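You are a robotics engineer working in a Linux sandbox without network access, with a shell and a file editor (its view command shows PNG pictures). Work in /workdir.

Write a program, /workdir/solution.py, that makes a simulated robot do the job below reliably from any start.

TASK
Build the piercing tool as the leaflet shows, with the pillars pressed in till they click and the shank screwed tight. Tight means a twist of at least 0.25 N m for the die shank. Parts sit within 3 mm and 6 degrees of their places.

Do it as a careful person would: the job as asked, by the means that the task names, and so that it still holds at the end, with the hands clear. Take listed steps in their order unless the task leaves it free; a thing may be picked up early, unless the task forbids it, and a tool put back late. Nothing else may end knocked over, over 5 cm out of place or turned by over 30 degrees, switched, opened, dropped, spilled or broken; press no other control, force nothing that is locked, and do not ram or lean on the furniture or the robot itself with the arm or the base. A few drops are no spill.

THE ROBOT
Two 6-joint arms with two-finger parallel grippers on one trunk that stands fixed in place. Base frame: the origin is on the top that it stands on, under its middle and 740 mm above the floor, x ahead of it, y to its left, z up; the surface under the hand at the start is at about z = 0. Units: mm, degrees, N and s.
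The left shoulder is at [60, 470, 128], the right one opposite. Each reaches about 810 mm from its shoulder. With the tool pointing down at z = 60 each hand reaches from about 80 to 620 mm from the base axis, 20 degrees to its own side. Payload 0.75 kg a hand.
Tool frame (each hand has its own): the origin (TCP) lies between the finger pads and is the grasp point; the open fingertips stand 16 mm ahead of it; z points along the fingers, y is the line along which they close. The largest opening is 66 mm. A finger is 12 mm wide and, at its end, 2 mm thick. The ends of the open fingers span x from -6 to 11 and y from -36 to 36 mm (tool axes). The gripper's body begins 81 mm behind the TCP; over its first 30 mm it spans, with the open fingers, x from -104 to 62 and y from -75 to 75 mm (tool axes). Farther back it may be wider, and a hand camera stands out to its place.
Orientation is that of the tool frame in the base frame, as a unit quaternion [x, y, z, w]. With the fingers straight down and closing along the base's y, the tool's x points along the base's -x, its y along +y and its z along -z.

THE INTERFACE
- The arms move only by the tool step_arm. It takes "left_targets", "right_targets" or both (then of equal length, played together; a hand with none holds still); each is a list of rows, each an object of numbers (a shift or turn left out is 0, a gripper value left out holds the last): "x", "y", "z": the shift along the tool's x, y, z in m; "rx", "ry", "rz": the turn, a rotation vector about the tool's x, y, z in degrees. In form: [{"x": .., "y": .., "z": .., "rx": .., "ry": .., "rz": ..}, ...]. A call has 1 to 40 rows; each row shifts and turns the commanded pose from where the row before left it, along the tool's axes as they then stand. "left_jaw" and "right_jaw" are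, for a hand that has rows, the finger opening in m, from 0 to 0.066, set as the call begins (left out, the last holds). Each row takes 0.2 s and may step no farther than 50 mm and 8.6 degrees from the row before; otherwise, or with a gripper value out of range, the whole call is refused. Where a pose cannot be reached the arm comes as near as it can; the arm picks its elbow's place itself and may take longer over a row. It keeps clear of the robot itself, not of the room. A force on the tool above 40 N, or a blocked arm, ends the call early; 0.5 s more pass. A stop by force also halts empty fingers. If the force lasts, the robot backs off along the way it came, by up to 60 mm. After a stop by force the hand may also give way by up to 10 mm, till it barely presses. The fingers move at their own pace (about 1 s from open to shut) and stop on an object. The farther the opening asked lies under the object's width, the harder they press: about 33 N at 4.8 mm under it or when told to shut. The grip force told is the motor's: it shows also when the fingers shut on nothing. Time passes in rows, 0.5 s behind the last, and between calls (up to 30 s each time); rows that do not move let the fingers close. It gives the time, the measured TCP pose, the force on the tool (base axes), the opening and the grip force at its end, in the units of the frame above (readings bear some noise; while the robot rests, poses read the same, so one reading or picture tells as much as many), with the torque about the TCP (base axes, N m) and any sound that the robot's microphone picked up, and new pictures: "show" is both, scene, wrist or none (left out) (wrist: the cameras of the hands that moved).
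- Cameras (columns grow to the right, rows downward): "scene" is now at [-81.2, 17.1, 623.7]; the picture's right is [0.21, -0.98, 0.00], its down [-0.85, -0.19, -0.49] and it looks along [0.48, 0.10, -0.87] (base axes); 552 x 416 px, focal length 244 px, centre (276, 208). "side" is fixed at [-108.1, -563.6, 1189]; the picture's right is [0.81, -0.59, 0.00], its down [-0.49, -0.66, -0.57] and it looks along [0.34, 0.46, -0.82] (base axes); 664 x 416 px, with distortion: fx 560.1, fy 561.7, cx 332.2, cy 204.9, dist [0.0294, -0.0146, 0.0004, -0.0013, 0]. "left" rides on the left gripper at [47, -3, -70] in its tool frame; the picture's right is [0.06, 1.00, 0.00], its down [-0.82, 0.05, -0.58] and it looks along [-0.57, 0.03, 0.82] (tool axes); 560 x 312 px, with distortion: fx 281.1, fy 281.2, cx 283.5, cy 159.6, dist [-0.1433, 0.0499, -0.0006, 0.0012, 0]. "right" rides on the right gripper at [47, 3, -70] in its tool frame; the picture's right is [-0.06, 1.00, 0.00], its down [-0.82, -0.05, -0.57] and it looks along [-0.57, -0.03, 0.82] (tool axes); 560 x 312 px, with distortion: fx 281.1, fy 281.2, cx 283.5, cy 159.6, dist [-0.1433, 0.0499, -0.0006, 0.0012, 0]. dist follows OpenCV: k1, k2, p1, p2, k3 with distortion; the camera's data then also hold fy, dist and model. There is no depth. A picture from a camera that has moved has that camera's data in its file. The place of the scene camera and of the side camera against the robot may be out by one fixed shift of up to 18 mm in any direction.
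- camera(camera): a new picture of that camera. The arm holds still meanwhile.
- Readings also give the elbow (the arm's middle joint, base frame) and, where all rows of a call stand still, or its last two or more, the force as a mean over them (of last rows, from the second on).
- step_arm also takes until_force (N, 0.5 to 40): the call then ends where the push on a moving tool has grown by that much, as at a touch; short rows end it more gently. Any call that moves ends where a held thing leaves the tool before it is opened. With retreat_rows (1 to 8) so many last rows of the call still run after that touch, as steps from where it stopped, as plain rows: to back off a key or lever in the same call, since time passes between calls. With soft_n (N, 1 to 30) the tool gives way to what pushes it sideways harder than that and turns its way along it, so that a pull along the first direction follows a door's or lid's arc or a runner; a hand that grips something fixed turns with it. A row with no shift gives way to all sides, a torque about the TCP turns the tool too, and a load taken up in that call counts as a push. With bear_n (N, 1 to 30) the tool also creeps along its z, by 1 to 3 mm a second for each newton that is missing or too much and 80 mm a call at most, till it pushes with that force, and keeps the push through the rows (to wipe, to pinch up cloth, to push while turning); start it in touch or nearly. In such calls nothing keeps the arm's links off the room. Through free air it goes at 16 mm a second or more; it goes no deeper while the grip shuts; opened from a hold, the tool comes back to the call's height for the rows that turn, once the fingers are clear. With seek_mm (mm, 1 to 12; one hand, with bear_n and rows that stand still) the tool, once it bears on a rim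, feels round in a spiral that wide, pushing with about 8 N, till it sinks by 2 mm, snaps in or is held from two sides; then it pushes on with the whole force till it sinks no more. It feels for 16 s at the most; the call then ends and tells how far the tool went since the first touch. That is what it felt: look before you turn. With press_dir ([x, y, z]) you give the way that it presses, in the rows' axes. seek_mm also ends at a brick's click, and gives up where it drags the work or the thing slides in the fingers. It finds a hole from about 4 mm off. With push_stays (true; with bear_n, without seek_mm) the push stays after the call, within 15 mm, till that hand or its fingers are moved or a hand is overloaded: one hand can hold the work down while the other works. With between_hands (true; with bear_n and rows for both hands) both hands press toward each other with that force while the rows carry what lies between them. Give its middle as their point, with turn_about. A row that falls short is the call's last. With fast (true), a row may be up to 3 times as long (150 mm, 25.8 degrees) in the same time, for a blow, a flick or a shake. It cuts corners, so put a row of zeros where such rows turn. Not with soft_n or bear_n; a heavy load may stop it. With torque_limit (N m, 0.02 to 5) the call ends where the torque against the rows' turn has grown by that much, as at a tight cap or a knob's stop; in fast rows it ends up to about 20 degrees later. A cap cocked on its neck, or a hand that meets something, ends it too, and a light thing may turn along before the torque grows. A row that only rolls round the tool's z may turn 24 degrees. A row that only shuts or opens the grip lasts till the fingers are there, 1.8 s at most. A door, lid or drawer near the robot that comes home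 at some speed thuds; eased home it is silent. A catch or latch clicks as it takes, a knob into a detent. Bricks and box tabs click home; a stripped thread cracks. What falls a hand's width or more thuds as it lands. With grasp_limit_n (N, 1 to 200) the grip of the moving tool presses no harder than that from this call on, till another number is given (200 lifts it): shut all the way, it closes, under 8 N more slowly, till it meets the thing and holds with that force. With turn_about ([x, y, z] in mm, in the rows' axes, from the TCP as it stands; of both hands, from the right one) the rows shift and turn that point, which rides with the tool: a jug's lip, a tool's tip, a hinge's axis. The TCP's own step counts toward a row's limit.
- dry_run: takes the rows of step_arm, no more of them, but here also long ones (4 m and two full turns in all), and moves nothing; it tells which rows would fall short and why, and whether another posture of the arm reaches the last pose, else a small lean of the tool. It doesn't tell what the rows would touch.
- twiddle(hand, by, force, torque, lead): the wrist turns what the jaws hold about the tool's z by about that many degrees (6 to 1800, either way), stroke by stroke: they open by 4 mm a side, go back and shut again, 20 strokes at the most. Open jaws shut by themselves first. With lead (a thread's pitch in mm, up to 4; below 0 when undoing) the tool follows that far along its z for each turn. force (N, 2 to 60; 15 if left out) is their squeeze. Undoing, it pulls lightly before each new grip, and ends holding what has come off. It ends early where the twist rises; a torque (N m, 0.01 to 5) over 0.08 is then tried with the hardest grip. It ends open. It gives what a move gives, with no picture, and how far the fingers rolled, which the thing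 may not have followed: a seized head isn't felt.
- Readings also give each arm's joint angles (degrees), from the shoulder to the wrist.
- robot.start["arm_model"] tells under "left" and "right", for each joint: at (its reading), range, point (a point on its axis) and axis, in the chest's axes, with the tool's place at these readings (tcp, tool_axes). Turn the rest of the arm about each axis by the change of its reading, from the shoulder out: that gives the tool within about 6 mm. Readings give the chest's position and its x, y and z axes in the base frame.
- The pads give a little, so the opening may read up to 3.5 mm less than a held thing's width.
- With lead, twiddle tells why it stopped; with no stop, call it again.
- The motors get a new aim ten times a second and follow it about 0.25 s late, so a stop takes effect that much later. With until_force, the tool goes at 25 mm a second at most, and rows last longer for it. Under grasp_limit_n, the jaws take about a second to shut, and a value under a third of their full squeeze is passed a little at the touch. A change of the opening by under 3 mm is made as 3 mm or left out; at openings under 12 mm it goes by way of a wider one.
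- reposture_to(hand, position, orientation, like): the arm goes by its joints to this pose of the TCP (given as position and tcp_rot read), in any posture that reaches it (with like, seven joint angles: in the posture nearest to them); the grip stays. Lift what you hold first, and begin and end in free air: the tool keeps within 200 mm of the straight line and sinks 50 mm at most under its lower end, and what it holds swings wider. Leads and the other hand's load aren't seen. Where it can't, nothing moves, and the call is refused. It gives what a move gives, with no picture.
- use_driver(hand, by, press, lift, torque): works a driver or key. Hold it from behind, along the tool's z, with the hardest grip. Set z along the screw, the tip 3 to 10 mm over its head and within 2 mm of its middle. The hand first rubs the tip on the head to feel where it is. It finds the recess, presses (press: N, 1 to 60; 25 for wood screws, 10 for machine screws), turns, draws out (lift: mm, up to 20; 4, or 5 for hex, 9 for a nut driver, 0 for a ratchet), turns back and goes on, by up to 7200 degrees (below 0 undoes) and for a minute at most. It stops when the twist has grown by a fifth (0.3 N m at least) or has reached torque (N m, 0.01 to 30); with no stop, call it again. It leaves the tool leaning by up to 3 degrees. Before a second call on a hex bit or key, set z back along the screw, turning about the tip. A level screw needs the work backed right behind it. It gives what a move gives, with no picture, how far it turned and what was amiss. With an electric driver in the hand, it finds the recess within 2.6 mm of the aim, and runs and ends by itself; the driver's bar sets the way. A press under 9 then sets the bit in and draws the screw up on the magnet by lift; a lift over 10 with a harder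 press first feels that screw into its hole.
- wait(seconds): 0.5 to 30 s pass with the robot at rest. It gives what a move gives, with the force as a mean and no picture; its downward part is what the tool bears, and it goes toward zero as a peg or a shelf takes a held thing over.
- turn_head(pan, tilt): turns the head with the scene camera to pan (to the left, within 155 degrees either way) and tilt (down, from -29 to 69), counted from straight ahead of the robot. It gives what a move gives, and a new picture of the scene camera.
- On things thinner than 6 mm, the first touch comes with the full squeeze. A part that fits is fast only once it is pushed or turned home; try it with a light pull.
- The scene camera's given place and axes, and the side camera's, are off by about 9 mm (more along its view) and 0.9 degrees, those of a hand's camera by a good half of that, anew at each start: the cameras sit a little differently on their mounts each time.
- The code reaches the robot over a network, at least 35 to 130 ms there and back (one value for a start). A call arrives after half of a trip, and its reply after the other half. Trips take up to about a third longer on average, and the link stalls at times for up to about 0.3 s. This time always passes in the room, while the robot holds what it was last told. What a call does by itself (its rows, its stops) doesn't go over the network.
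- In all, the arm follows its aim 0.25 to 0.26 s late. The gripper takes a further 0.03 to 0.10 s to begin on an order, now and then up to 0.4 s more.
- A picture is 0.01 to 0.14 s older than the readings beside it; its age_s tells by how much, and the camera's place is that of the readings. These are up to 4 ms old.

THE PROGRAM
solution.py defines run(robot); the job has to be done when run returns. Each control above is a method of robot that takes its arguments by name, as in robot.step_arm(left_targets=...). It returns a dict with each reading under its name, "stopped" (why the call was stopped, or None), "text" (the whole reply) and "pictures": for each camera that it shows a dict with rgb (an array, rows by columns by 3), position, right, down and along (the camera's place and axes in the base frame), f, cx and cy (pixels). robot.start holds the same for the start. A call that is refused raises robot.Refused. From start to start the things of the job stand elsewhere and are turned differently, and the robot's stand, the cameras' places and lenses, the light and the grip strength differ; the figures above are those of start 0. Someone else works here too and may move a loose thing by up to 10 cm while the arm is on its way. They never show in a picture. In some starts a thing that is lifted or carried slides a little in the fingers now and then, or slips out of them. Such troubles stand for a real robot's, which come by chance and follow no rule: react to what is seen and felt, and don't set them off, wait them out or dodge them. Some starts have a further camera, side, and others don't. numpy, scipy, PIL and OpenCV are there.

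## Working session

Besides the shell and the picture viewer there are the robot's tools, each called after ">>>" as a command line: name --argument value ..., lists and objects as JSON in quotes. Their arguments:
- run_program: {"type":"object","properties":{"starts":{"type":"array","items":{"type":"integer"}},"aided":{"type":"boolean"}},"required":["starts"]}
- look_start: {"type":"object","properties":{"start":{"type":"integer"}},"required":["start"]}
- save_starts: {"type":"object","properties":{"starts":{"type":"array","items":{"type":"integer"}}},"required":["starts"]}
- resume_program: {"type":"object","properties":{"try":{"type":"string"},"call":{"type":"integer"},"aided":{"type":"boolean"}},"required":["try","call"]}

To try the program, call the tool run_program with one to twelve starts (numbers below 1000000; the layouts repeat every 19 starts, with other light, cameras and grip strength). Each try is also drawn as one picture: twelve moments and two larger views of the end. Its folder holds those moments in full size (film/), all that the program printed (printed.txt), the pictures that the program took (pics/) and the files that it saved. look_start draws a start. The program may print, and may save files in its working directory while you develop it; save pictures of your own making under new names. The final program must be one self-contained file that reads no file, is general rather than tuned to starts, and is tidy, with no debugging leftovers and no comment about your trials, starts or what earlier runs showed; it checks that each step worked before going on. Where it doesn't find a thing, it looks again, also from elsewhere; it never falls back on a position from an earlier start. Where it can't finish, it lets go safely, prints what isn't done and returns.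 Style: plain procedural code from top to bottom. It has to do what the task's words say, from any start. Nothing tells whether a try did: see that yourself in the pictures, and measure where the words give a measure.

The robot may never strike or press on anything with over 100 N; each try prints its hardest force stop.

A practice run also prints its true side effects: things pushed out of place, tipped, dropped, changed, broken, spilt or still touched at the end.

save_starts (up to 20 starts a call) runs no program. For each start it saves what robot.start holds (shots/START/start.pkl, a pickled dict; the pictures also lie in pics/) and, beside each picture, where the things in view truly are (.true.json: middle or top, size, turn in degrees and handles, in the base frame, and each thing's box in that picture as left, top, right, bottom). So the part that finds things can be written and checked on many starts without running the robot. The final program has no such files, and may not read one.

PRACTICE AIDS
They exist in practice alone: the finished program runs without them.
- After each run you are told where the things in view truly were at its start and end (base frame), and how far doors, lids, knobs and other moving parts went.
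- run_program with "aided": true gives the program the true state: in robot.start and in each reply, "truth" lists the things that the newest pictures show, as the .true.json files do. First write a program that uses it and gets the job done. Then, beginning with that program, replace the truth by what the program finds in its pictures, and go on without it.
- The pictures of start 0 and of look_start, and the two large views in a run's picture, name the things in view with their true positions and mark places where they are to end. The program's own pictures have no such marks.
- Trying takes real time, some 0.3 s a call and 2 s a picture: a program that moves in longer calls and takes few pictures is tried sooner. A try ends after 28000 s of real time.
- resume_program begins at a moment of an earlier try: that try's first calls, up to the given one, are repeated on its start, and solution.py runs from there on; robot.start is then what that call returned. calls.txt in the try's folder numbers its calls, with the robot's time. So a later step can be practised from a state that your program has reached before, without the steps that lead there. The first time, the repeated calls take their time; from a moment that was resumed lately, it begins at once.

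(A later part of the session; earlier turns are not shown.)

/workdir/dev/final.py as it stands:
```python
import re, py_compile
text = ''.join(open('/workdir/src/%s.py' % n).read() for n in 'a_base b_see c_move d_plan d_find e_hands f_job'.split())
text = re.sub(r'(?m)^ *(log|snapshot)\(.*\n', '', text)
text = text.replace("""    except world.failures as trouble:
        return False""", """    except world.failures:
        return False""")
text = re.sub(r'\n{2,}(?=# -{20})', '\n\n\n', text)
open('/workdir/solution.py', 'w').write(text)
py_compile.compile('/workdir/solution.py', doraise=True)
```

View /workdir/v/a.png

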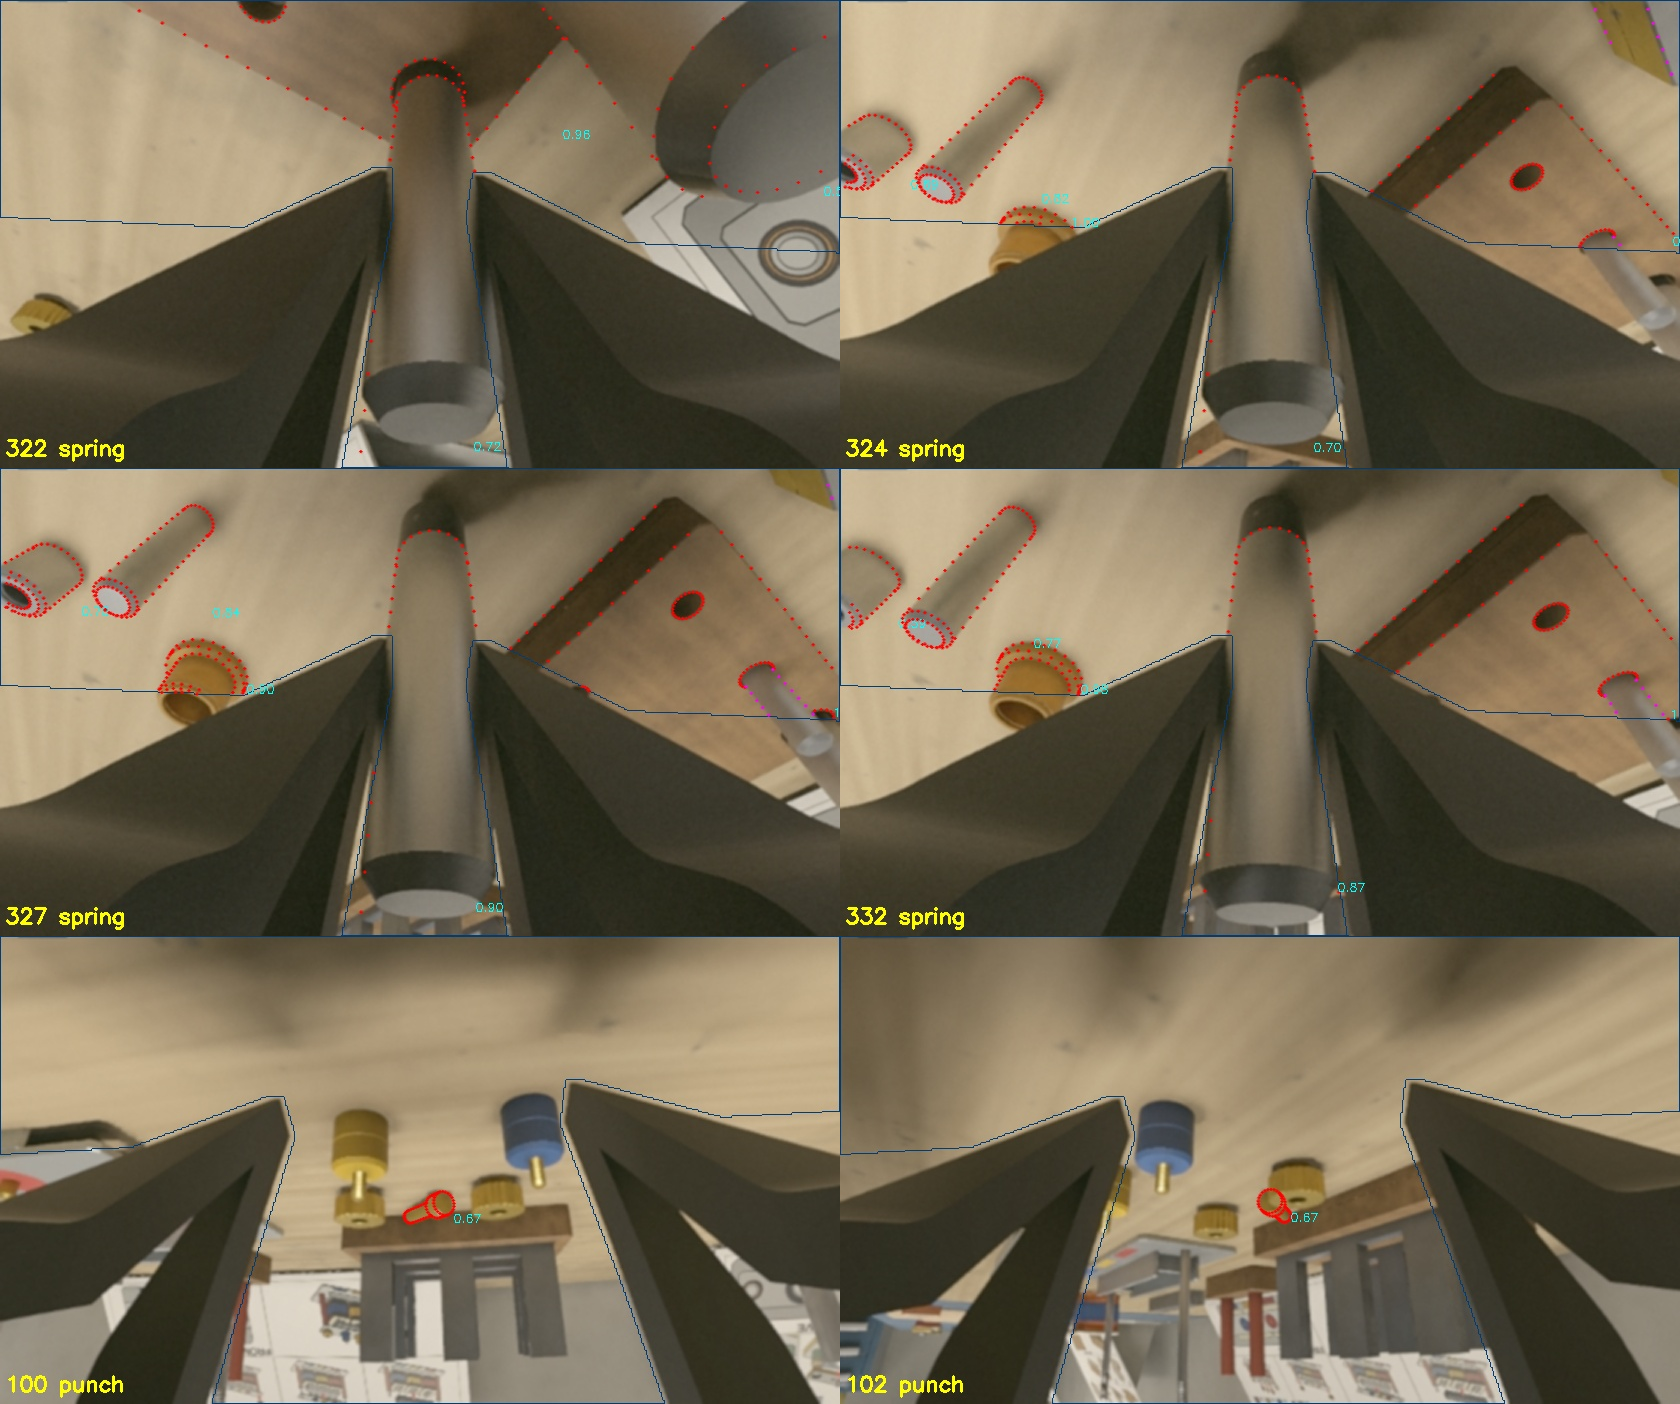

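```bash
cd /workdir; python dev/final.py; awk 'length > 120' solution.py; diff dev/final_033.py solution.py; rm -rf src_036; cp -r src src_036; cp solution.py dev/final_036.py; md5sum solution.py
```

```text
114c114
<                    mass=mass, swing=swing, end=np.array(end), frame=np.eye(4), lying=False,
---
>                    narrowest=width, mass=mass, swing=swing, end=np.array(end), frame=np.eye(4), lying=False,
133a134
>         narrowest=min(width, *(2 * solid.radius for solid in shape.solids)),
282,283c283,284
<             name=name, kind=KINDS[name], slot=np.arange(6) + 2 * size + 6 * number,
<             pose=None, on=None, place=None, fit=None, misses=0, last_seen=None))
---
>             name=name, kind=KINDS[name], slot=np.arange(6) + 2 * size + 6 * number, pose=None, on=None, place=None,
>             fit=None, misses=0, last_seen=None, in_rack=None, fumbled=False))
288c289,290
<             put(part, world.rack, shift(x, side * 23, 6), [0.6, 0.6, 0.2, 1, 1, 0.1])
---
>             part.in_rack = shift(x, side * 23, 6)
>             put_in_rack(part)
348a351,354
> def put_in_rack(part):
>     put(part, world.rack, part.in_rack, [0.6, 0.6, 0.2, 1, 1, 0.1])
> 
> 
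1175a1182,1186
> def cramp(poses):
>     """The strain of nearness to clutter, which is mapped only roughly."""
>     return 100 / np.maximum(from_clutter(poses[..., :3, 3]), 5)
> 
> 
1177c1188
<     """The arm, the grip by one end and the goal with which a flat part is best slid into the open."""
---
>     """The arm, the grip by one end and the goal with which a flat or lying part is best slid into the open."""
1183a1195,1196
>     ends = shift(x=shape.middle[X] + np.multiply(BOTH, shape.patch[X] - min(12, 0.6 * shape.width)))
>     stages = [(paths[0, :1], obstacles())] + [(at, things) for at in paths[1:]]
1187,1190c1200,1205
<             for end in shape.middle[X] + np.multiply(BOTH, shape.patch[X] - 12):
<                 for grip in shift(x=end) @ grip_pose(shape.tips, tilt, yaws_of(shape)):
<                     costs = np.max([strain(arm, at @ grip, 0, shape.width + 14, 0, 25, things) for at in paths], 0)
<                     costs += later + (tilt / 24) ** 2
---
>             for end in ends:
>                 for grip in end @ grip_pose(shape.tips, tilt, yaws_of(shape)):
>                     costs = 0
>                     for at, around in stages:
>                         costs = np.maximum(costs, strain(arm, at @ grip, 0, shape.width + 14, 0, 25, around))
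>                     costs += later + (tilt / 24) ** 2 + cramp(pose_of(part) @ end) + cramp(paths[-1])
1193a1209
>         part.misses = MISSES
1467a1484,1502
> def inspect(arm, part):
>     """Looks at a part till it has shown from two sides. Returns the pictures and how often it showed."""
>     shots, seen = [], 0
>     for turn in (45, -45, 0, 90, -90):
>         shot = seen < 2 and visit(arm, view_pose(arm, carry(pose_of(part), [(0, 0, 0.7 * part.kind.height)])[0], turn))
>         if shot:
>             shots.append(shot)
>             seen += is_good(part.fit)
>     return shots, seen
> 
> 
> def look_in_rack(part):
>     """A pin that slips from the fingers as it is drawn drops back into its hole."""
>     part.kind = KINDS[part.name]
>     put_in_rack(part)
>     if inspect(nearer_arm(pose_of(part)[:3, 3]), part)[1] < 2:
>         part.pose, part.on = None, None
> 
> 
1498c1533,1535
<         if part.last_seen is not None:
---
>         if part.in_rack is not None and is_known(world.rack):
>             look_in_rack(part)
>         if part.pose is None and part.last_seen is not None:
1565c1602
<     arm.held, arm.width = part, part.kind.width
---
>     arm.held, arm.width = part, np.clip(arm.opening + 1, part.kind.narrowest, part.kind.width)
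1642c1679
<     """Slides a flat part along the table to where a hand can take it by its middle."""
---
>     """Slides a flat or lying part along the table to where a hand can take it well."""
1712a1750,1759
> def recover(part):
>     """Sets about standing a fallen part up; after an attempt that failed, it drags the part away first."""
>     part.fumbled = not part.fumbled
>     if part.fumbled:
>         stand_up(part)
>     else:
>         drag(part)
>     part.fumbled = False
> 
> 
1834,1844d1880
< def inspect(arm, part):
<     """Looks at a part till it has shown from two sides. Returns the pictures and how often it showed."""
<     shots, seen = [], 0
<     for turn in (45, -45, 0, 90, -90):
<         shot = seen < 2 and visit(arm, view_pose(arm, carry(pose_of(part), [(0, 0, 0.7 * part.kind.height)])[0], turn))
<         if shot:
<             shots.append(shot)
<             seen += is_good(part.fit)
<     return shots, seen
< 
< 
2111,2112d2146
<     travel(arm, holding_at(part, spot, z=task.clear + 14))
<     look_at_tool(arm)
2114a2149,2150
>         travel(arm, holding_at(part, spot, z=task.clear + 14))
>         look_at_tool(arm)
2117c2153
<         if part.pose is not None:
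---
>         if part.pose is not None or length((part.last_seen - pose_of(home))[:2, 3]) > 15:
2204c2240
<                 stand_up(fallen[0])
---
>                 recover(fallen[0])
3d568e172be111727a1992ec2d1a00ba  solution.py
```

>>> run_program --starts '[195,196,197,198,199,200,201,202,203,204,205,206]'

```text
start 195: the program ran to its end; ended at 1854 s after 851 calls; force stops 1, the hardest at 42 N; side effects: none; picture: runs/036_start195/film.png
truly, at the start (base frame, mm): die shoe middle [356.0, 1.0, 12.0], turned -92.0 degrees; die block middle [278.0, 179.0, 8.0], turned -143.0 degrees; stripper bridge middle [475.0, 195.0, 9.0], turned -108.0 degrees; punch plate middle [179.0, -75.0, 17.0], turned 25.0 degrees; dowel pin middle [396.0, -165.0, 31.0], turned -96.0 degrees; die button middle [461.0, -31.0, 11.0], turned -6.0 degrees; die spring middle [159.0, 312.0, 20.0], turned -113.0 degrees; pillar bush middle [331.0, -275.0, 12.0], turned 115.0 degrees; piercing punch middle [174.0, 44.0, 19.0], turned 166.0 degrees; dowel pin middle [392.0, -210.0, 31.0], turned -96.0 degrees; die button middle [454.0, 73.0, 11.0], turned -3.0 degrees; die spring middle [244.0, 271.0, 20.0], turned -110.0 degrees; pillar bush middle [519.0, -238.0, 12.0], turned 167.0 degrees; piercing punch middle [409.0, -280.0, 19.0], turned -122.0 degrees; die shank middle [409.0, 292.0, 21.0], turned -106.0 degrees; guide pillar middle [444.0, -169.0, 56.0], turned -96.0 degrees
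truly, at the end (base frame, mm): die shoe middle [356.0, 1.0, 12.0], turned -92.0 degrees; die block middle [355.0, 1.0, 32.0], turned -92.0 degrees; stripper bridge middle [355.0, 0.0, 49.0], turned 88.0 degrees; punch plate middle [356.0, 0.0, 86.0], turned 87.0 degrees; die button middle [355.0, -14.0, 35.0], turned 84.0 degrees; die spring middle [354.0, -63.0, 44.0], turned -101.0 degrees; pillar bush middle [353.0, -63.0, 76.0], turned 136.0 degrees; piercing punch middle [356.0, 15.0, 70.0], turned 146.0 degrees; die button middle [356.0, 16.0, 35.0], turned 10.0 degrees; die spring middle [358.0, 64.0, 44.0], turned -149.0 degrees; pillar bush middle [359.0, 65.0, 76.0], turned -150.0 degrees; piercing punch middle [354.0, -15.0, 70.0], turned -80.0 degrees; die shank middle [356.0, 0.0, 110.0], turned -142.0 degrees; guide pillar middle [353.0, -63.0, 54.0], turned -77.0 degrees; guide pillar middle [358.0, 65.0, 54.0], turned -77.0 degrees; lamination pack middle [394.0, -425.0, 46.0], turned -90.0 degrees
The piercing tool is built.

start 196: the program ran to its end; ended at 2034 s after 862 calls; force stops 0; side effects: none; picture: runs/036_start196/film.png
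truly, at the start (base frame, mm): die shoe middle [198.0, 206.0, 12.0], turned -26.0 degrees; die block middle [438.0, 435.0, 8.0], turned -119.0 degrees; stripper bridge middle [367.0, 256.0, 9.0], turned 85.0 degrees; punch plate middle [120.0, -102.0, 17.0], turned 110.0 degrees; dowel pin middle [345.0, -145.0, 31.0], turned -77.0 degrees; die button middle [419.0, 95.0, 11.0], turned 38.0 degrees; die spring middle [355.0, 139.0, 20.0], turned -73.0 degrees; pillar bush middle [200.0, -275.0, 12.0], turned 39.0 degrees; piercing punch middle [454.0, -32.0, 19.0], turned -119.0 degrees; dowel pin middle [355.0, -190.0, 31.0], turned -77.0 degrees; die button middle [378.0, 345.0, 11.0], turned 127.0 degrees; die spring middle [245.0, 348.0, 20.0], turned 171.0 degrees; pillar bush middle [387.0, -23.0, 12.0], turned -109.0 degrees; piercing punch middle [292.0, 1.0, 19.0], turned 80.0 degrees; die shank middle [357.0, 49.0, 21.0], turned -53.0 degrees; guide pillar middle [392.0, -135.0, 56.0], turned -77.0 degrees
truly, at the end (base frame, mm): die shoe middle [198.0, 206.0, 12.0], turned -26.0 degrees; die block middle [198.0, 207.0, 32.0], turned 154.0 degrees; stripper bridge middle [197.0, 206.0, 49.0], turned 154.0 degrees; punch plate middle [197.0, 206.0, 86.0], turned 154.0 degrees; dowel pin middle [232.0, 203.0, 35.0], turned -59.0 degrees; die spring middle [256.0, 179.0, 44.0], turned -70.0 degrees; pillar bush middle [141.0, 235.0, 76.0], turned 59.0 degrees; piercing punch middle [211.0, 199.0, 70.0], turned 96.0 degrees; dowel pin middle [164.0, 210.0, 35.0], turned -59.0 degrees; die button middle [211.0, 200.0, 35.0], turned 115.0 degrees; die spring middle [141.0, 235.0, 44.0], turned 161.0 degrees; pillar bush middle [255.0, 178.0, 76.0],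 turned -104.0 degrees; piercing punch middle [184.0, 213.0, 70.0], turned 101.0 degrees; die shank middle [197.0, 206.0, 110.0], turned -61.0 degrees; guide pillar middle [141.0, 234.0, 54.0], turned -11.0 degrees; guide pillar middle [256.0, 178.0, 54.0], turned -39.0 degrees
The piercing tool is built.

start 197: the program ran to its end; ended at 1803 s after 786 calls; force stops 0; side effects: none; picture: runs/036_start197/film.png
truly, at the start (base frame, mm): die shoe middle [381.0, 56.0, 12.0], turned -78.0 degrees; die block middle [345.0, 390.0, 8.0], turned 86.0 degrees; stripper bridge middle [161.0, 140.0, 9.0], turned -154.0 degrees; punch plate middle [153.0, 20.0, 17.0], turned 30.0 degrees; dowel pin middle [427.0, -146.0, 31.0], turned -92.0 degrees; die button middle [218.0, -175.0, 11.0], turned -83.0 degrees; die spring middle [416.0, 223.0, 20.0], turned -110.0 degrees; pillar bush middle [295.0, -233.0, 12.0], turned -164.0 degrees; piercing punch middle [356.0, -78.0, 19.0], turned 165.0 degrees; dowel pin middle [426.0, -192.0, 31.0], turned -92.0 degrees; die button middle [473.0, -262.0, 11.0], turned 80.0 degrees; die spring middle [474.0, 417.0, 20.0], turned 39.0 degrees; pillar bush middle [272.0, -121.0, 12.0], turned -22.0 degrees; piercing punch middle [403.0, -329.0, 19.0], turned -28.0 degrees; die shank middle [188.0, 341.0, 21.0], turned -147.0 degrees; guide pillar middle [475.0, -147.0, 56.0], turned -92.0 degrees
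truly, at the end (base frame, mm): die shoe middle [381.0, 56.0, 12.0], turned -78.0 degrees; die block middle [380.0, 57.0, 32.0], turned 102.0 degrees; stripper bridge middle [381.0, 57.0, 49.0], turned -78.0 degrees; punch plate middle [381.0, 57.0, 86.0], turned 101.0 degrees; dowel pin middle [399.0, 28.0, 35.0], turned -111.0 degrees; die button middle [377.0, 71.0, 35.0], turned -23.0 degrees; die spring middle [367.0, 119.0, 44.0], turned -150.0 degrees; pillar bush middle [394.0, -6.0, 76.0], turned -153.0 degrees; piercing punch middle [378.0, 72.0, 70.0], turned 159.0 degrees; dowel pin middle [362.0, 85.0, 35.0], turned -100.0 degrees; die spring middle [394.0, -7.0, 44.0], turned -10.0 degrees; pillar bush middle [368.0, 119.0, 76.0], turned -10.0 degrees; piercing punch middle [383.0, 42.0, 70.0], turned 76.0 degrees; die shank middle [381.0, 57.0, 110.0], turned -169.0 degrees; guide pillar middle [367.0, 119.0, 54.0], turned -78.0 degrees; guide pillar middle [394.0, -6.0, 54.0], turned -62.0 degrees
The piercing tool is built.

start 198: the program ran to its end; ended at 1725 s after 737 calls; force stops 0; side effects: none; picture: runs/036_start198/film.png
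truly, at the start (base frame, mm): die shoe middle [349.0, 107.0, 12.0], turned -83.0 degrees; die block middle [323.0, 345.0, 8.0], turned -8.0 degrees; stripper bridge middle [159.0, 305.0, 9.0], turned -133.0 degrees; punch plate middle [239.0, -55.0, 17.0], turned 11.0 degrees; dowel pin middle [425.0, -57.0, 31.0], turned -88.0 degrees; die button middle [391.0, 491.0, 11.0], turned -150.0 degrees; die spring middle [413.0, 357.0, 20.0], turned -76.0 degrees; pillar bush middle [453.0, 162.0, 12.0], turned -79.0 degrees; piercing punch middle [512.0, 96.0, 19.0], turned -99.0 degrees; dowel pin middle [427.0, -103.0, 31.0], turned -88.0 degrees; die button middle [176.0, 199.0, 11.0], turned 122.0 degrees; die spring middle [264.0, 443.0, 20.0], turned -115.0 degrees; pillar bush middle [302.0, -196.0, 12.0], turned -123.0 degrees; piercing punch middle [391.0, -164.0, 19.0], turned -47.0 degrees; die shank middle [443.0, 285.0, 21.0], turned -91.0 degrees; guide pillar middle [473.0, -55.0, 56.0], turned -88.0 degrees
truly, at the end (base frame, mm): die shoe middle [349.0, 107.0, 12.0], turned -83.0 degrees; die block middle [349.0, 107.0, 32.0], turned -83.0 degrees; stripper bridge middle [349.0, 106.0, 49.0], turned -83.0 degrees; punch plate middle [349.0, 107.0, 86.0], turned 97.0 degrees; dowel pin middle [333.0, 137.0, 35.0], turned -50.0 degrees; die button middle [346.0, 122.0, 35.0], turned 142.0 degrees; die spring middle [341.0, 170.0, 44.0], turned -130.0 degrees; pillar bush middle [341.0, 171.0, 76.0], turned -86.0 degrees; piercing punch middle [347.0, 122.0, 70.0], turned -118.0 degrees; dowel pin middle [365.0, 77.0, 35.0], turned -52.0 degrees; die button middle [351.0, 92.0, 35.0], turned 158.0 degrees; die spring middle [357.0, 43.0, 44.0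], turned 164.0 degrees; pillar bush middle [357.0, 44.0, 76.0], turned -114.0 degrees; piercing punch middle [350.0, 92.0, 70.0], turned -26.0 degrees; die shank middle [349.0, 107.0, 110.0], turned -170.0 degrees; guide pillar middle [341.0, 170.0, 54.0], turned -68.0 degrees
The piercing tool is built.

start 199: the program ran to its end; ended at 2108 s after 979 calls; force stops 0; side effects: none; picture: runs/036_start199/film.png
truly, at the start (base frame, mm): die shoe middle [404.0, -15.0, 12.0], turned -176.0 degrees; die block middle [198.0, 392.0, 8.0], turned 37.0 degrees; stripper bridge middle [361.0, 162.0, 9.0], turned 17.0 degrees; punch plate middle [190.0, 139.0, 17.0], turned -128.0 degrees; dowel pin middle [434.0, -106.0, 31.0], turned -91.0 degrees; die button middle [341.0, -231.0, 11.0], turned 64.0 degrees; die spring middle [355.0, 396.0, 20.0], turned -169.0 degrees; pillar bush middle [369.0, 73.0, 12.0], turned -177.0 degrees; piercing punch middle [479.0, 94.0, 19.0], turned -40.0 degrees; dowel pin middle [433.0, -152.0, 31.0], turned -91.0 degrees; die button middle [239.0, -206.0, 11.0], turned 59.0 degrees; die spring middle [317.0, 338.0, 20.0], turned 11.0 degrees; pillar bush middle [460.0, -243.0, 12.0], turned -106.0 degrees; piercing punch middle [169.0, 13.0, 19.0], turned -137.0 degrees; die shank middle [175.0, 285.0, 21.0], turned 99.0 degrees; guide pillar middle [482.0, -107.0, 56.0], turned -91.0 degrees
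truly, at the end (base frame, mm): die shoe middle [404.0, -15.0, 12.0], turned -176.0 degrees; die block middle [403.0, -15.0, 32.0], turned -176.0 degrees; stripper bridge middle [403.0, -15.0, 49.0], turned 4.0 degrees; punch plate middle [403.0, -15.0, 86.0], turned -177.0 degrees; dowel pin middle [434.0, -1.0, 35.0], turned -53.0 degrees; die spring middle [339.0, -20.0, 44.0], turned -163.0 degrees; pillar bush middle [467.0, -12.0, 76.0], turned -173.0 degrees; piercing punch middle [388.0, -16.0, 70.0], turned -8.0 degrees; dowel pin middle [372.0, -29.0, 35.0], turned -53.0 degrees; die spring middle [467.0, -11.0, 44.0], turned -105.0 degrees; pillar bush middle [340.0, -19.0, 76.0], turned -87.0 degrees; piercing punch middle [418.0, -14.0, 70.0], turned 149.0 degrees; die shank middle [403.0, -15.0, 110.0], turned -132.0 degrees; guide pillar middle [340.0, -19.0, 54.0], turned -146.0 degrees; guide pillar middle [467.0, -12.0, 54.0], turned -94.0 degrees; lamination pack middle [394.0, -425.0, 46.0], turned -90.0 degrees
The piercing tool is built.

start 200: the program ran to its end; ended at 2179 s after 1024 calls; force stops 0; side effects: none; picture: runs/036_start200/film.png
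truly, at the start (base frame, mm): die shoe middle [387.0, 62.0, 12.0], turned 64.0 degrees; die block middle [121.0, 8.0, 8.0], turned 99.0 degrees; stripper bridge middle [303.0, 219.0, 9.0], turned -166.0 degrees; punch plate middle [263.0, 80.0, 17.0], turned -90.0 degrees; dowel pin middle [422.0, -122.0, 31.0], turned -97.0 degrees; die button middle [220.0, 297.0, 11.0], turned 51.0 degrees; die spring middle [321.0, 411.0, 20.0], turned -25.0 degrees; pillar bush middle [561.0, -216.0, 12.0], turned -90.0 degrees; piercing punch middle [428.0, -69.0, 19.0], turned 96.0 degrees; dowel pin middle [417.0, -168.0, 31.0], turned -97.0 degrees; die button middle [193.0, -39.0, 11.0], turned 39.0 degrees; die spring middle [363.0, 309.0, 20.0], turned -145.0 degrees; pillar bush middle [279.0, -74.0, 12.0], turned -4.0 degrees; piercing punch middle [496.0, 69.0, 19.0], turned 100.0 degrees; die shank middle [176.0, 154.0, 21.0], turned 57.0 degrees; guide pillar middle [470.0, -128.0, 56.0], turned -97.0 degrees
truly, at the end (base frame, mm): die shoe middle [387.0, 62.0, 12.0], turned 64.0 degrees; die block middle [388.0, 61.0, 32.0], turned 64.0 degrees; stripper bridge middle [387.0, 62.0, 49.0], turned 64.0 degrees; punch plate middle [387.0, 62.0, 86.0], turned -117.0 degrees; dowel pin middle [384.0, 28.0, 35.0], turned -59.0 degrees; die button middle [381.0, 48.0, 35.0], turned 4.0 degrees; die spring middle [415.0, 119.0, 44.0], turned -124.0 degrees; pillar bush middle [415.0, 120.0, 76.0], turned 18.0 degrees; piercing punch middle [380.0, 49.0, 70.0], turned 104.0 degrees; die button middle [394.0, 75.0, 35.0], turned 57.0 degrees; die spring middle [360.0, 5.0, 44.0], turned 134.0 degrees; pillar bush middle [359.0, 5.0, 76.0], turned -16.0 degrees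; piercing punch middle [395.0, 76.0, 70.0], turned 52.0 degrees; die shank middle [387.0, 62.0, 110.0], turned 42.0 degrees; guide pillar middle [415.0, 120.0, 54.0], turned -116.0 degrees; guide pillar middle [359.0, 5.0, 54.0], turned -100.0 degrees
The piercing tool is built.

start 201: the program ran to its end; ended at 2008 s after 874 calls; force stops 0; side effects: none; picture: runs/036_start201/film.png
truly, at the start (base frame, mm): die shoe middle [335.0, 125.0, 12.0], turned -83.0 degrees; die block middle [326.0, 518.0, 8.0], turned -16.0 degrees; stripper bridge middle [381.0, 375.0, 9.0], turned -10.0 degrees; punch plate middle [138.0, 115.0, 17.0], turned -16.0 degrees; dowel pin middle [367.0, -39.0, 31.0], turned -96.0 degrees; die button middle [321.0, 440.0, 11.0], turned -63.0 degrees; die spring middle [122.0, 281.0, 20.0], turned -111.0 degrees; pillar bush middle [374.0, -204.0, 12.0], turned 170.0 degrees; piercing punch middle [419.0, 216.0, 19.0], turned -53.0 degrees; dowel pin middle [362.0, -85.0, 31.0], turned -96.0 degrees; die button middle [79.0, -36.0, 11.0], turned -22.0 degrees; die spring middle [220.0, 265.0, 20.0], turned 50.0 degrees; pillar bush middle [191.0, -187.0, 12.0], turned 151.0 degrees; piercing punch middle [168.0, -32.0, 19.0], turned -66.0 degrees; die shank middle [369.0, 283.0, 21.0], turned -145.0 degrees; guide pillar middle [414.0, -44.0, 56.0], turned -96.0 degrees
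truly, at the end (base frame, mm): die shoe middle [335.0, 125.0, 12.0], turned -83.0 degrees; die block middle [335.0, 125.0, 32.0], turned -84.0 degrees; stripper bridge middle [335.0, 126.0, 49.0], turned -83.0 degrees; punch plate middle [334.0, 125.0, 86.0], turned -84.0 degrees; dowel pin middle [319.0, 156.0, 35.0], turned -117.0 degrees; die button middle [337.0, 110.0, 35.0], turned -155.0 degrees; die spring middle [342.0, 61.0, 44.0], turned -119.0 degrees; pillar bush middle [342.0, 62.0, 76.0], turned -169.0 degrees; dowel pin middle [350.0, 95.0, 35.0], turned -117.0 degrees; die button middle [333.0, 141.0, 35.0], turned -45.0 degrees; die spring middle [328.0, 189.0, 44.0], turned 39.0 degrees; pillar bush middle [328.0, 189.0, 76.0], turned -171.0 degrees; piercing punch middle [333.0, 141.0, 70.0], turned -74.0 degrees; die shank middle [334.0, 125.0, 110.0], turned -173.0 degrees; guide pillar middle [327.0, 189.0, 54.0], turned -113.0 degrees; guide pillar middle [342.0, 62.0, 54.0], turned -67.0 degrees
While fitting a block: the block does not show where it was.
The piercing tool is built.

start 202: the program ran to its end; ended at 1700 s after 735 calls; force stops 0; side effects: none; picture: runs/036_start202/film.png
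truly, at the start (base frame, mm): die shoe middle [355.0, 27.0, 12.0], turned 24.0 degrees; die block middle [267.0, 344.0, 8.0], turned -67.0 degrees; stripper bridge middle [415.0, 257.0, 9.0], turned -161.0 degrees; punch plate middle [158.0, -36.0, 17.0], turned -88.0 degrees; dowel pin middle [405.0, -108.0, 31.0], turned -79.0 degrees; die button middle [507.0, 62.0, 11.0], turned 48.0 degrees; die spring middle [388.0, 167.0, 20.0], turned 160.0 degrees; pillar bush middle [479.0, -234.0, 12.0], turned 7.0 degrees; piercing punch middle [508.0, -27.0, 19.0], turned -177.0 degrees; dowel pin middle [414.0, -153.0, 31.0], turned -79.0 degrees; die button middle [232.0, 169.0, 11.0], turned 107.0 degrees; die spring middle [449.0, 378.0, 20.0], turned 2.0 degrees; pillar bush middle [238.0, -88.0, 12.0], turned -156.0 degrees; piercing punch middle [406.0, -225.0, 19.0], turned -138.0 degrees; die shank middle [288.0, 195.0, 21.0], turned 5.0 degrees; guide pillar middle [452.0, -99.0, 56.0], turned -79.0 degrees
truly, at the end (base frame, mm): die shoe middle [355.0, 27.0, 12.0], turned 23.0 degrees; die block middle [354.0, 27.0, 32.0], turned 24.0 degrees; stripper bridge middle [354.0, 27.0, 49.0], turned -156.0 degrees; punch plate middle [354.0, 27.0, 86.0], turned 23.0 degrees; dowel pin middle [330.0, 3.0, 35.0], turned -10.0 degrees; die button middle [341.0, 21.0, 35.0], turned -21.0 degrees; die spring middle [414.0, 52.0, 44.0], turned 139.0 degrees; pillar bush middle [296.0, 2.0, 76.0], turned 6.0 degrees; piercing punch middle [368.0, 33.0, 70.0], turned -52.0 degrees; dowel pin middle [379.0, 51.0, 35.0], turned -33.0 degrees; die spring middle [296.0, 2.0, 44.0], turned -130.0 degrees; pillar bush middle [414.0, 52.0, 76.0], turned -143.0 degrees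; die shank middle [354.0, 27.0, 110.0], turned 15.0 degrees; guide pillar middle [296.0, 1.0, 54.0], turned -123.0 degrees; guide pillar middle [413.0, 52.0, 54.0], turned -98.0 degrees; lamination pack middle [394.0, -425.0, 46.0], turned -90.0 degrees
While fitting a block: the block does not show where it was.
The piercing tool is built.

start 203: the program ran to its end; ended at 1807 s after 790 calls; force stops 0; side effects: none; picture: runs/036_start203/film.png
truly, at the start (base frame, mm): die shoe middle [409.0, 41.0, 12.0], turned 74.0 degrees; die block middle [204.0, 234.0, 8.0], turned 142.0 degrees; stripper bridge middle [340.0, 227.0, 9.0], turned -128.0 degrees; punch plate middle [145.0, 89.0, 17.0], turned -168.0 degrees; dowel pin middle [347.0, -136.0, 31.0], turned -89.0 degrees; die button middle [470.0, -196.0, 11.0], turned -2.0 degrees; die spring middle [317.0, 373.0, 20.0], turned 30.0 degrees; pillar bush middle [168.0, 7.0, 12.0], turned -74.0 degrees; piercing punch middle [464.0, -115.0, 19.0], turned -164.0 degrees; dowel pin middle [348.0, -182.0, 31.0], turned -89.0 degrees; die button middle [182.0, -100.0, 11.0], turned 140.0 degrees; die spring middle [448.0, 335.0, 20.0], turned 19.0 degrees; pillar bush middle [238.0, -27.0, 12.0], turned -178.0 degrees; piercing punch middle [191.0, -158.0, 19.0], turned 141.0 degrees; die shank middle [433.0, 245.0, 21.0], turned 3.0 degrees; guide pillar middle [395.0, -134.0, 56.0], turned -89.0 degrees
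truly, at the end (base frame, mm): die shoe middle [409.0, 41.0, 12.0], turned 74.0 degrees; die block middle [409.0, 41.0, 32.0], turned 74.0 degrees; stripper bridge middle [409.0, 41.0, 49.0], turned -106.0 degrees; punch plate middle [409.0, 41.0, 86.0], turned 73.0 degrees; dowel pin middle [411.0, 6.0, 35.0], turned -93.0 degrees; die button middle [412.0, 55.0, 35.0], turned 133.0 degrees; die spring middle [392.0, -21.0, 44.0], turned -35.0 degrees; pillar bush middle [427.0, 102.0, 76.0], turned -61.0 degrees; piercing punch middle [404.0, 27.0, 70.0], turned -157.0 degrees; dowel pin middle [406.0, 74.0, 35.0], turned -107.0 degrees; die button middle [405.0, 26.0, 35.0], turned -167.0 degrees; die spring middle [426.0, 102.0, 44.0], turned -56.0 degrees; pillar bush middle [391.0, -21.0, 76.0], turned 150.0 degrees; piercing punch middle [413.0, 55.0, 70.0], turned 107.0 degrees; die shank middle [409.0, 41.0, 110.0], turned -40.0 degrees; guide pillar middle [426.0, 102.0, 54.0], turned -91.0 degrees
The piercing tool is built.

start 204: the program ran to its end; ended at 1858 s after 820 calls; force stops 0; side effects: none; picture: runs/036_start204/film.png
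truly, at the start (base frame, mm): die shoe middle [129.0, -179.0, 12.0], turned 108.0 degrees; die block middle [197.0, 234.0, 8.0], turned 97.0 degrees; stripper bridge middle [372.0, 243.0, 9.0], turned -118.0 degrees; punch plate middle [249.0, 112.0, 17.0], turned 0.0 degrees; dowel pin middle [401.0, -148.0, 31.0], turned -71.0 degrees; die button middle [468.0, -42.0, 11.0], turned 48.0 degrees; die spring middle [356.0, 31.0, 20.0], turned -66.0 degrees; pillar bush middle [233.0, -29.0, 12.0], turned 6.0 degrees; piercing punch middle [154.0, 17.0, 19.0], turned 95.0 degrees; dowel pin middle [416.0, -191.0, 31.0], turned -71.0 degrees; die button middle [358.0, -74.0, 11.0], turned 116.0 degrees; die spring middle [282.0, 215.0, 20.0], turned -29.0 degrees; pillar bush middle [239.0, -254.0, 12.0], turned -32.0 degrees; piercing punch middle [287.0, -97.0, 19.0], turned 44.0 degrees; die shank middle [448.0, 53.0, 21.0], turned 71.0 degrees; guide pillar middle [446.0, -132.0, 56.0], turned -71.0 degrees
truly, at the end (base frame, mm): die shoe middle [129.0, -179.0, 12.0], turned 108.0 degrees; die block middle [129.0, -179.0, 32.0], turned 107.0 degrees; stripper bridge middle [129.0, -179.0, 49.0], turned -72.0 degrees; punch plate middle [129.0, -179.0, 86.0], turned -73.0 degrees; dowel pin middle [150.0, -206.0, 35.0], turned -37.0 degrees; die button middle [125.0, -165.0, 35.0], turned 158.0 degrees; die spring middle [149.0, -239.0, 44.0], turned -18.0 degrees; pillar bush middle [148.0, -240.0, 76.0], turned -34.0 degrees; piercing punch middle [125.0, -164.0, 70.0], turned 109.0 degrees; dowel pin middle [108.0, -152.0, 35.0], turned -6.0 degrees; die button middle [134.0, -194.0, 35.0], turned 148.0 degrees; die spring middle [109.0, -118.0,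 44.0], turned -57.0 degrees; pillar bush middle [110.0, -118.0, 76.0], turned 1.0 degrees; piercing punch middle [133.0, -194.0, 70.0], turned 75.0 degrees; die shank middle [129.0, -179.0, 110.0], turned 88.0 degrees; guide pillar middle [110.0, -118.0, 54.0], turned -57.0 degrees
While fitting a bush: the bush does not show where it was.
The piercing tool is built.

start 205: the program ran to its end; ended at 1657 s after 750 calls; force stops 0; side effects: none; picture: runs/036_start205/film.png
truly, at the start (base frame, mm): die shoe middle [340.0, 13.0, 12.0], turned -89.0 degrees; die block middle [257.0, 230.0, 8.0], turned 68.0 degrees; stripper bridge middle [347.0, 217.0, 9.0], turned -86.0 degrees; punch plate middle [141.0, -18.0, 17.0], turned 55.0 degrees; dowel pin middle [375.0, -126.0, 31.0], turned -95.0 degrees; die button middle [411.0, 191.0, 11.0], turned -94.0 degrees; die spring middle [127.0, 225.0, 20.0], turned 131.0 degrees; pillar bush middle [196.0, -156.0, 12.0], turned 37.0 degrees; piercing punch middle [251.0, -105.0, 19.0], turned 30.0 degrees; dowel pin middle [371.0, -172.0, 31.0], turned -95.0 degrees; die button middle [479.0, -62.0, 11.0], turned -174.0 degrees; die spring middle [387.0, 340.0, 20.0], turned -71.0 degrees; pillar bush middle [464.0, 22.0, 12.0], turned -92.0 degrees; piercing punch middle [392.0, -276.0, 19.0], turned -140.0 degrees; die shank middle [147.0, 139.0, 21.0], turned -56.0 degrees; guide pillar middle [423.0, -130.0, 56.0], turned -95.0 degrees
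truly, at the end (base frame, mm): die shoe middle [340.0, 13.0, 12.0], turned -89.0 degrees; die block middle [339.0, 12.0, 32.0], turned 91.0 degrees; stripper bridge middle [340.0, 13.0, 49.0], turned -89.0 degrees; punch plate middle [340.0, 14.0, 86.0], turned 90.0 degrees; dowel pin middle [352.0, -19.0, 35.0], turned -56.0 degrees; die button middle [340.0, -3.0, 37.0], turned -75.0 degrees; die spring middle [340.0, 76.0, 44.0], turned 131.0 degrees; pillar bush middle [341.0, -51.0, 76.0], turned 17.0 degrees; piercing punch middle [340.0, 29.0, 70.0], turned -3.0 degrees; dowel pin middle [327.0, 44.0, 35.0], turned -56.0 degrees; die button middle [339.0, 27.0, 35.0], turned -121.0 degrees; die spring middle [341.0, -51.0, 44.0], turned -146.0 degrees; pillar bush middle [340.0, 77.0, 76.0], turned -106.0 degrees; piercing punch middle [339.0, -2.0, 70.0], turned -95.0 degrees; die shank middle [340.0, 14.0, 110.0], turned -62.0 degrees; guide pillar middle [341.0, -51.0, 54.0], turned -74.0 degrees
The piercing tool is built.

start 206: the program ran to its end; ended at 2037 s after 877 calls; force stops 0; side effects: none; picture: runs/036_start206/film.png
truly, at the start (base frame, mm): die shoe middle [323.0, 62.0, 12.0], turned -96.0 degrees; die block middle [215.0, 190.0, 8.0], turned -100.0 degrees; stripper bridge middle [285.0, 350.0, 9.0], turned 47.0 degrees; punch plate middle [162.0, 1.0, 17.0], turned 73.0 degrees; dowel pin middle [381.0, -137.0, 31.0], turned -90.0 degrees; die button middle [140.0, 124.0, 11.0], turned 179.0 degrees; die spring middle [424.0, 257.0, 20.0], turned 2.0 degrees; pillar bush middle [357.0, -270.0, 12.0], turned -98.0 degrees; piercing punch middle [274.0, -266.0, 19.0], turned -63.0 degrees; dowel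 pin middle [381.0, -183.0, 31.0], turned -90.0 degrees; die button middle [413.0, -33.0, 11.0], turned -109.0 degrees; die spring middle [162.0, 311.0, 20.0], turned 127.0 degrees; pillar bush middle [244.0, -144.0, 12.0], turned -126.0 degrees; piercing punch middle [203.0, -249.0, 19.0], turned 42.0 degrees; die shank middle [338.0, 237.0, 21.0], turned -147.0 degrees; guide pillar middle [429.0, -138.0, 56.0], turned -90.0 degrees
truly, at the end (base frame, mm): die shoe middle [323.0, 62.0, 12.0], turned -96.0 degrees; die block middle [323.0, 62.0, 32.0], turned -97.0 degrees; stripper bridge middle [323.0, 63.0, 49.0], turned -96.0 degrees; punch plate middle [323.0, 62.0, 86.0], turned 83.0 degrees; die button middle [324.0, 77.0, 35.0], turned -142.0 degrees; die spring middle [316.0, -2.0, 44.0], turned -19.0 degrees; pillar bush middle [316.0, -1.0, 76.0], turned -61.0 degrees; piercing punch middle [321.0, 47.0, 70.0], turned -35.0 degrees; dowel pin middle [331.0, 29.0, 35.0], turned -40.0 degrees; die button middle [321.0, 47.0, 35.0], turned -79.0 degrees; die spring middle [329.0, 126.0, 44.0], turned 98.0 degrees; pillar bush middle [330.0, 126.0, 76.0], turned -101.0 degrees; piercing punch middle [325.0, 78.0, 70.0], turned 32.0 degrees; die shank middle [323.0, 62.0, 110.0], turned -163.0 degrees; guide pillar middle [316.0, -1.0, 54.0], turned -80.0 degrees; guide pillar middle [329.0, 126.0, 54.0], turned -111.0 degrees
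While fitting a block: the block does not show where it was.
The piercing tool is built.
```

```bash
cd /workdir; md5sum solution.py runs/036_start205/solution.py; ls runs/036_start205/film | tr '\n' ' '; python - <<'EOF'
import cv2, numpy as np, glob
ims = []
for s in range(195, 207):
    f = sorted(glob.glob('/workdir/runs/036_start%d/pics/*_*.png' % s), key=lambda f: int(f.split('/')[-1].split('_')[0]))[-1]
    im = cv2.imread(f); im = (255 * (im / 255.) ** 0.7).astype(np.uint8)
    cv2.putText(im, '%d %s' % (s, f.split('/')[-1]), (5, 300), 0, 0.6, (0, 255, 255), 2); ims.append(im)
cv2.imwrite('/workdir/v/a.png', np.vstack([np.hstack(ims[i:i + 3]) for i in range(0, 12, 3)]))
EOF
grep -n reposture runs/036_start195/calls.txt
```

```text
3d568e172be111727a1992ec2d1a00ba  solution.py
3d568e172be111727a1992ec2d1a00ba  runs/036_start205/solution.py
00_0s.png 01_44s.png 02_128s.png 03_183s.png 04_255s.png 05_401s.png 06_553s.png 07_847s.png 08_992s.png 09_1160s.png 10_1428s.png 11_1657s.png 1:1 1.1 s reposture_to
2:2 2.1 s reposture_to
349:349 751.2 s reposture_to
777:777 1700.5 s reposture_to
794:794 1732.0 s reposture_to
803:803 1764.3 s reposture_to
809:809 1772.3 s reposture_to
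816:816 1787.4 s reposture_to
822:822 1795.2 s reposture_to
838:838 1826.4 s reposture_to
```

View /workdir/v/a.png

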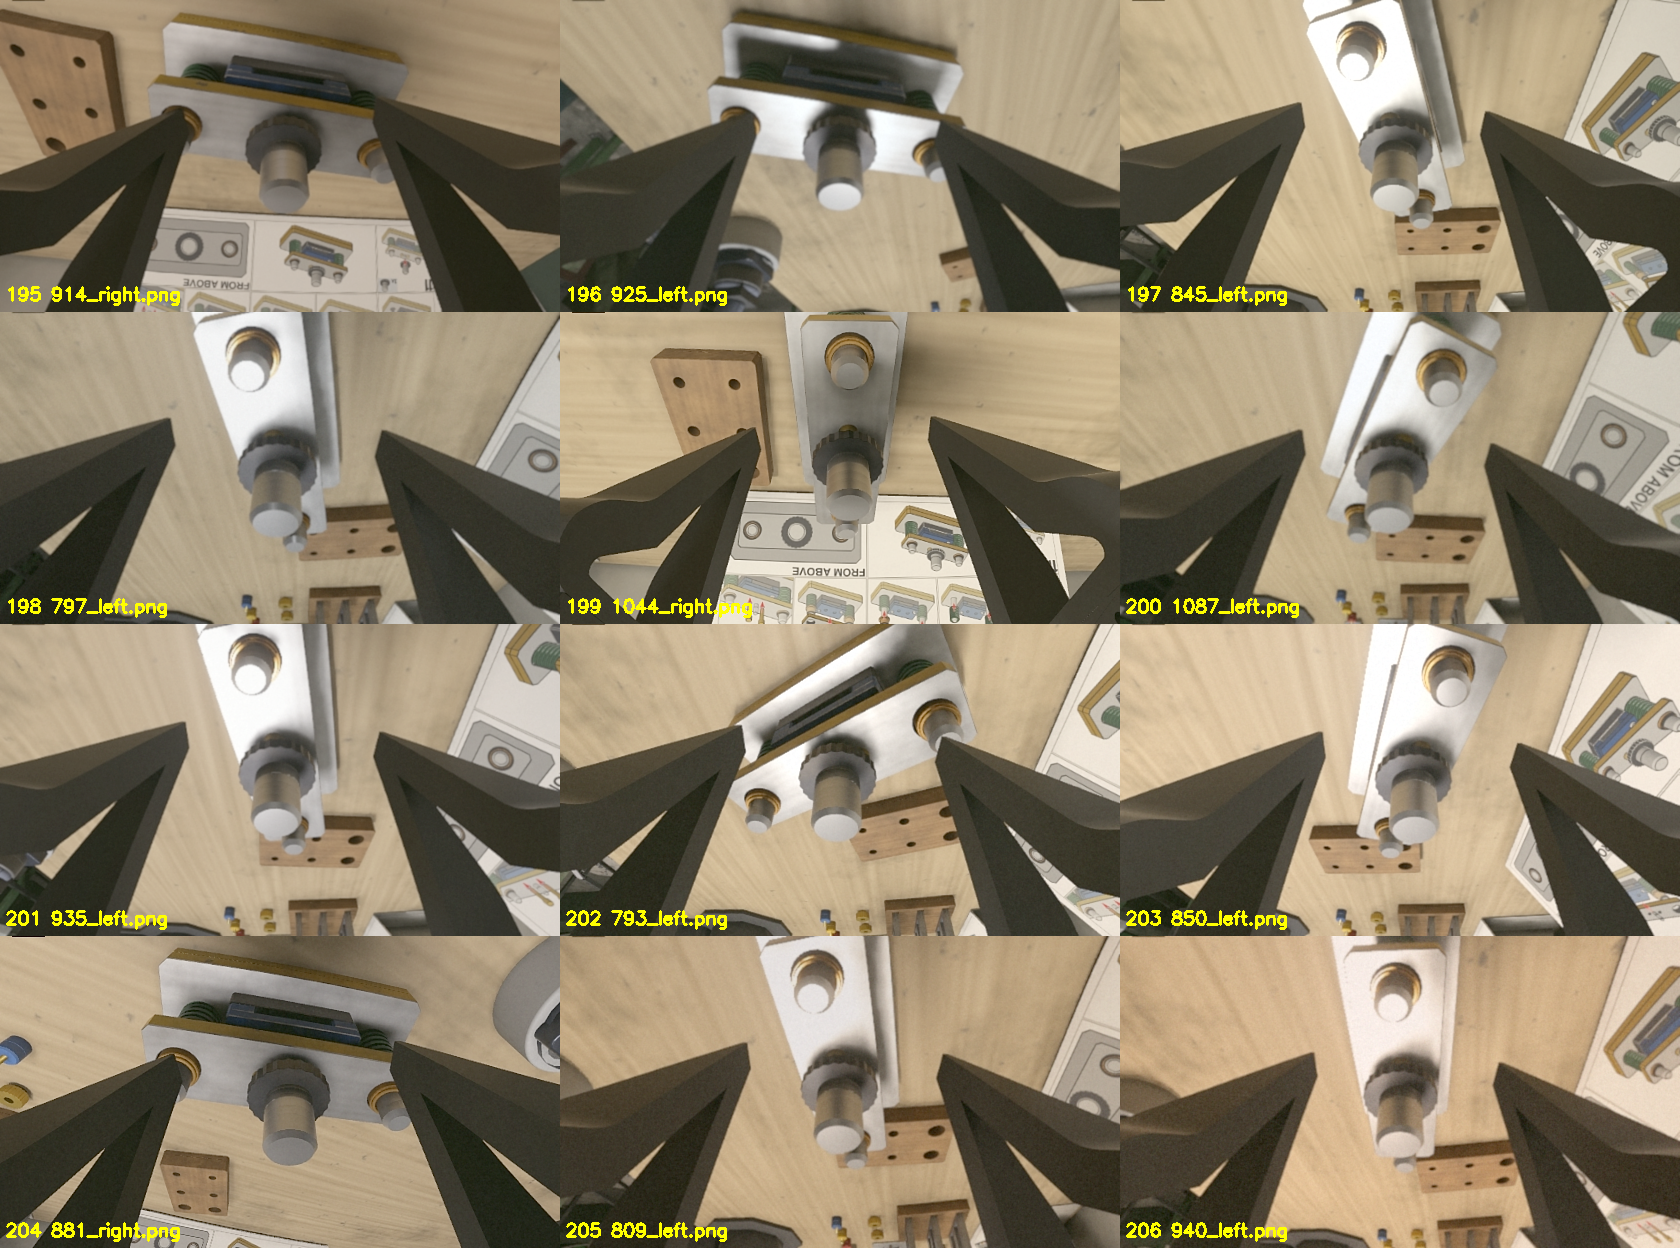

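```bash
cd /workdir && md5sum solution.py dev/final_036.py && python -m py_compile solution.py && wc -l solution.py && grep -nE "open\(|pickle|truth|imwrite|np\.save|np\.load" solution.py | head; ls; ls -d */*036* 2>/dev/null | head -20
```

```text
3d568e172be111727a1992ec2d1a00ba  solution.py
3d568e172be111727a1992ec2d1a00ba  dev/final_036.py
2279 solution.py
__pycache__
dev
pics
runs
shots
solution.py
src
src_026
src_028
src_029
src_030
src_031
src_032
src_033
src_036
src_bak1
src_bak2
src_bak3
src_bak4
start0
v
dev/final_036.py
runs/036_start195
runs/036_start196
runs/036_start197
runs/036_start198
runs/036_start199
runs/036_start200
runs/036_start201
runs/036_start202
runs/036_start203
runs/036_start204
runs/036_start205
runs/036_start206
```

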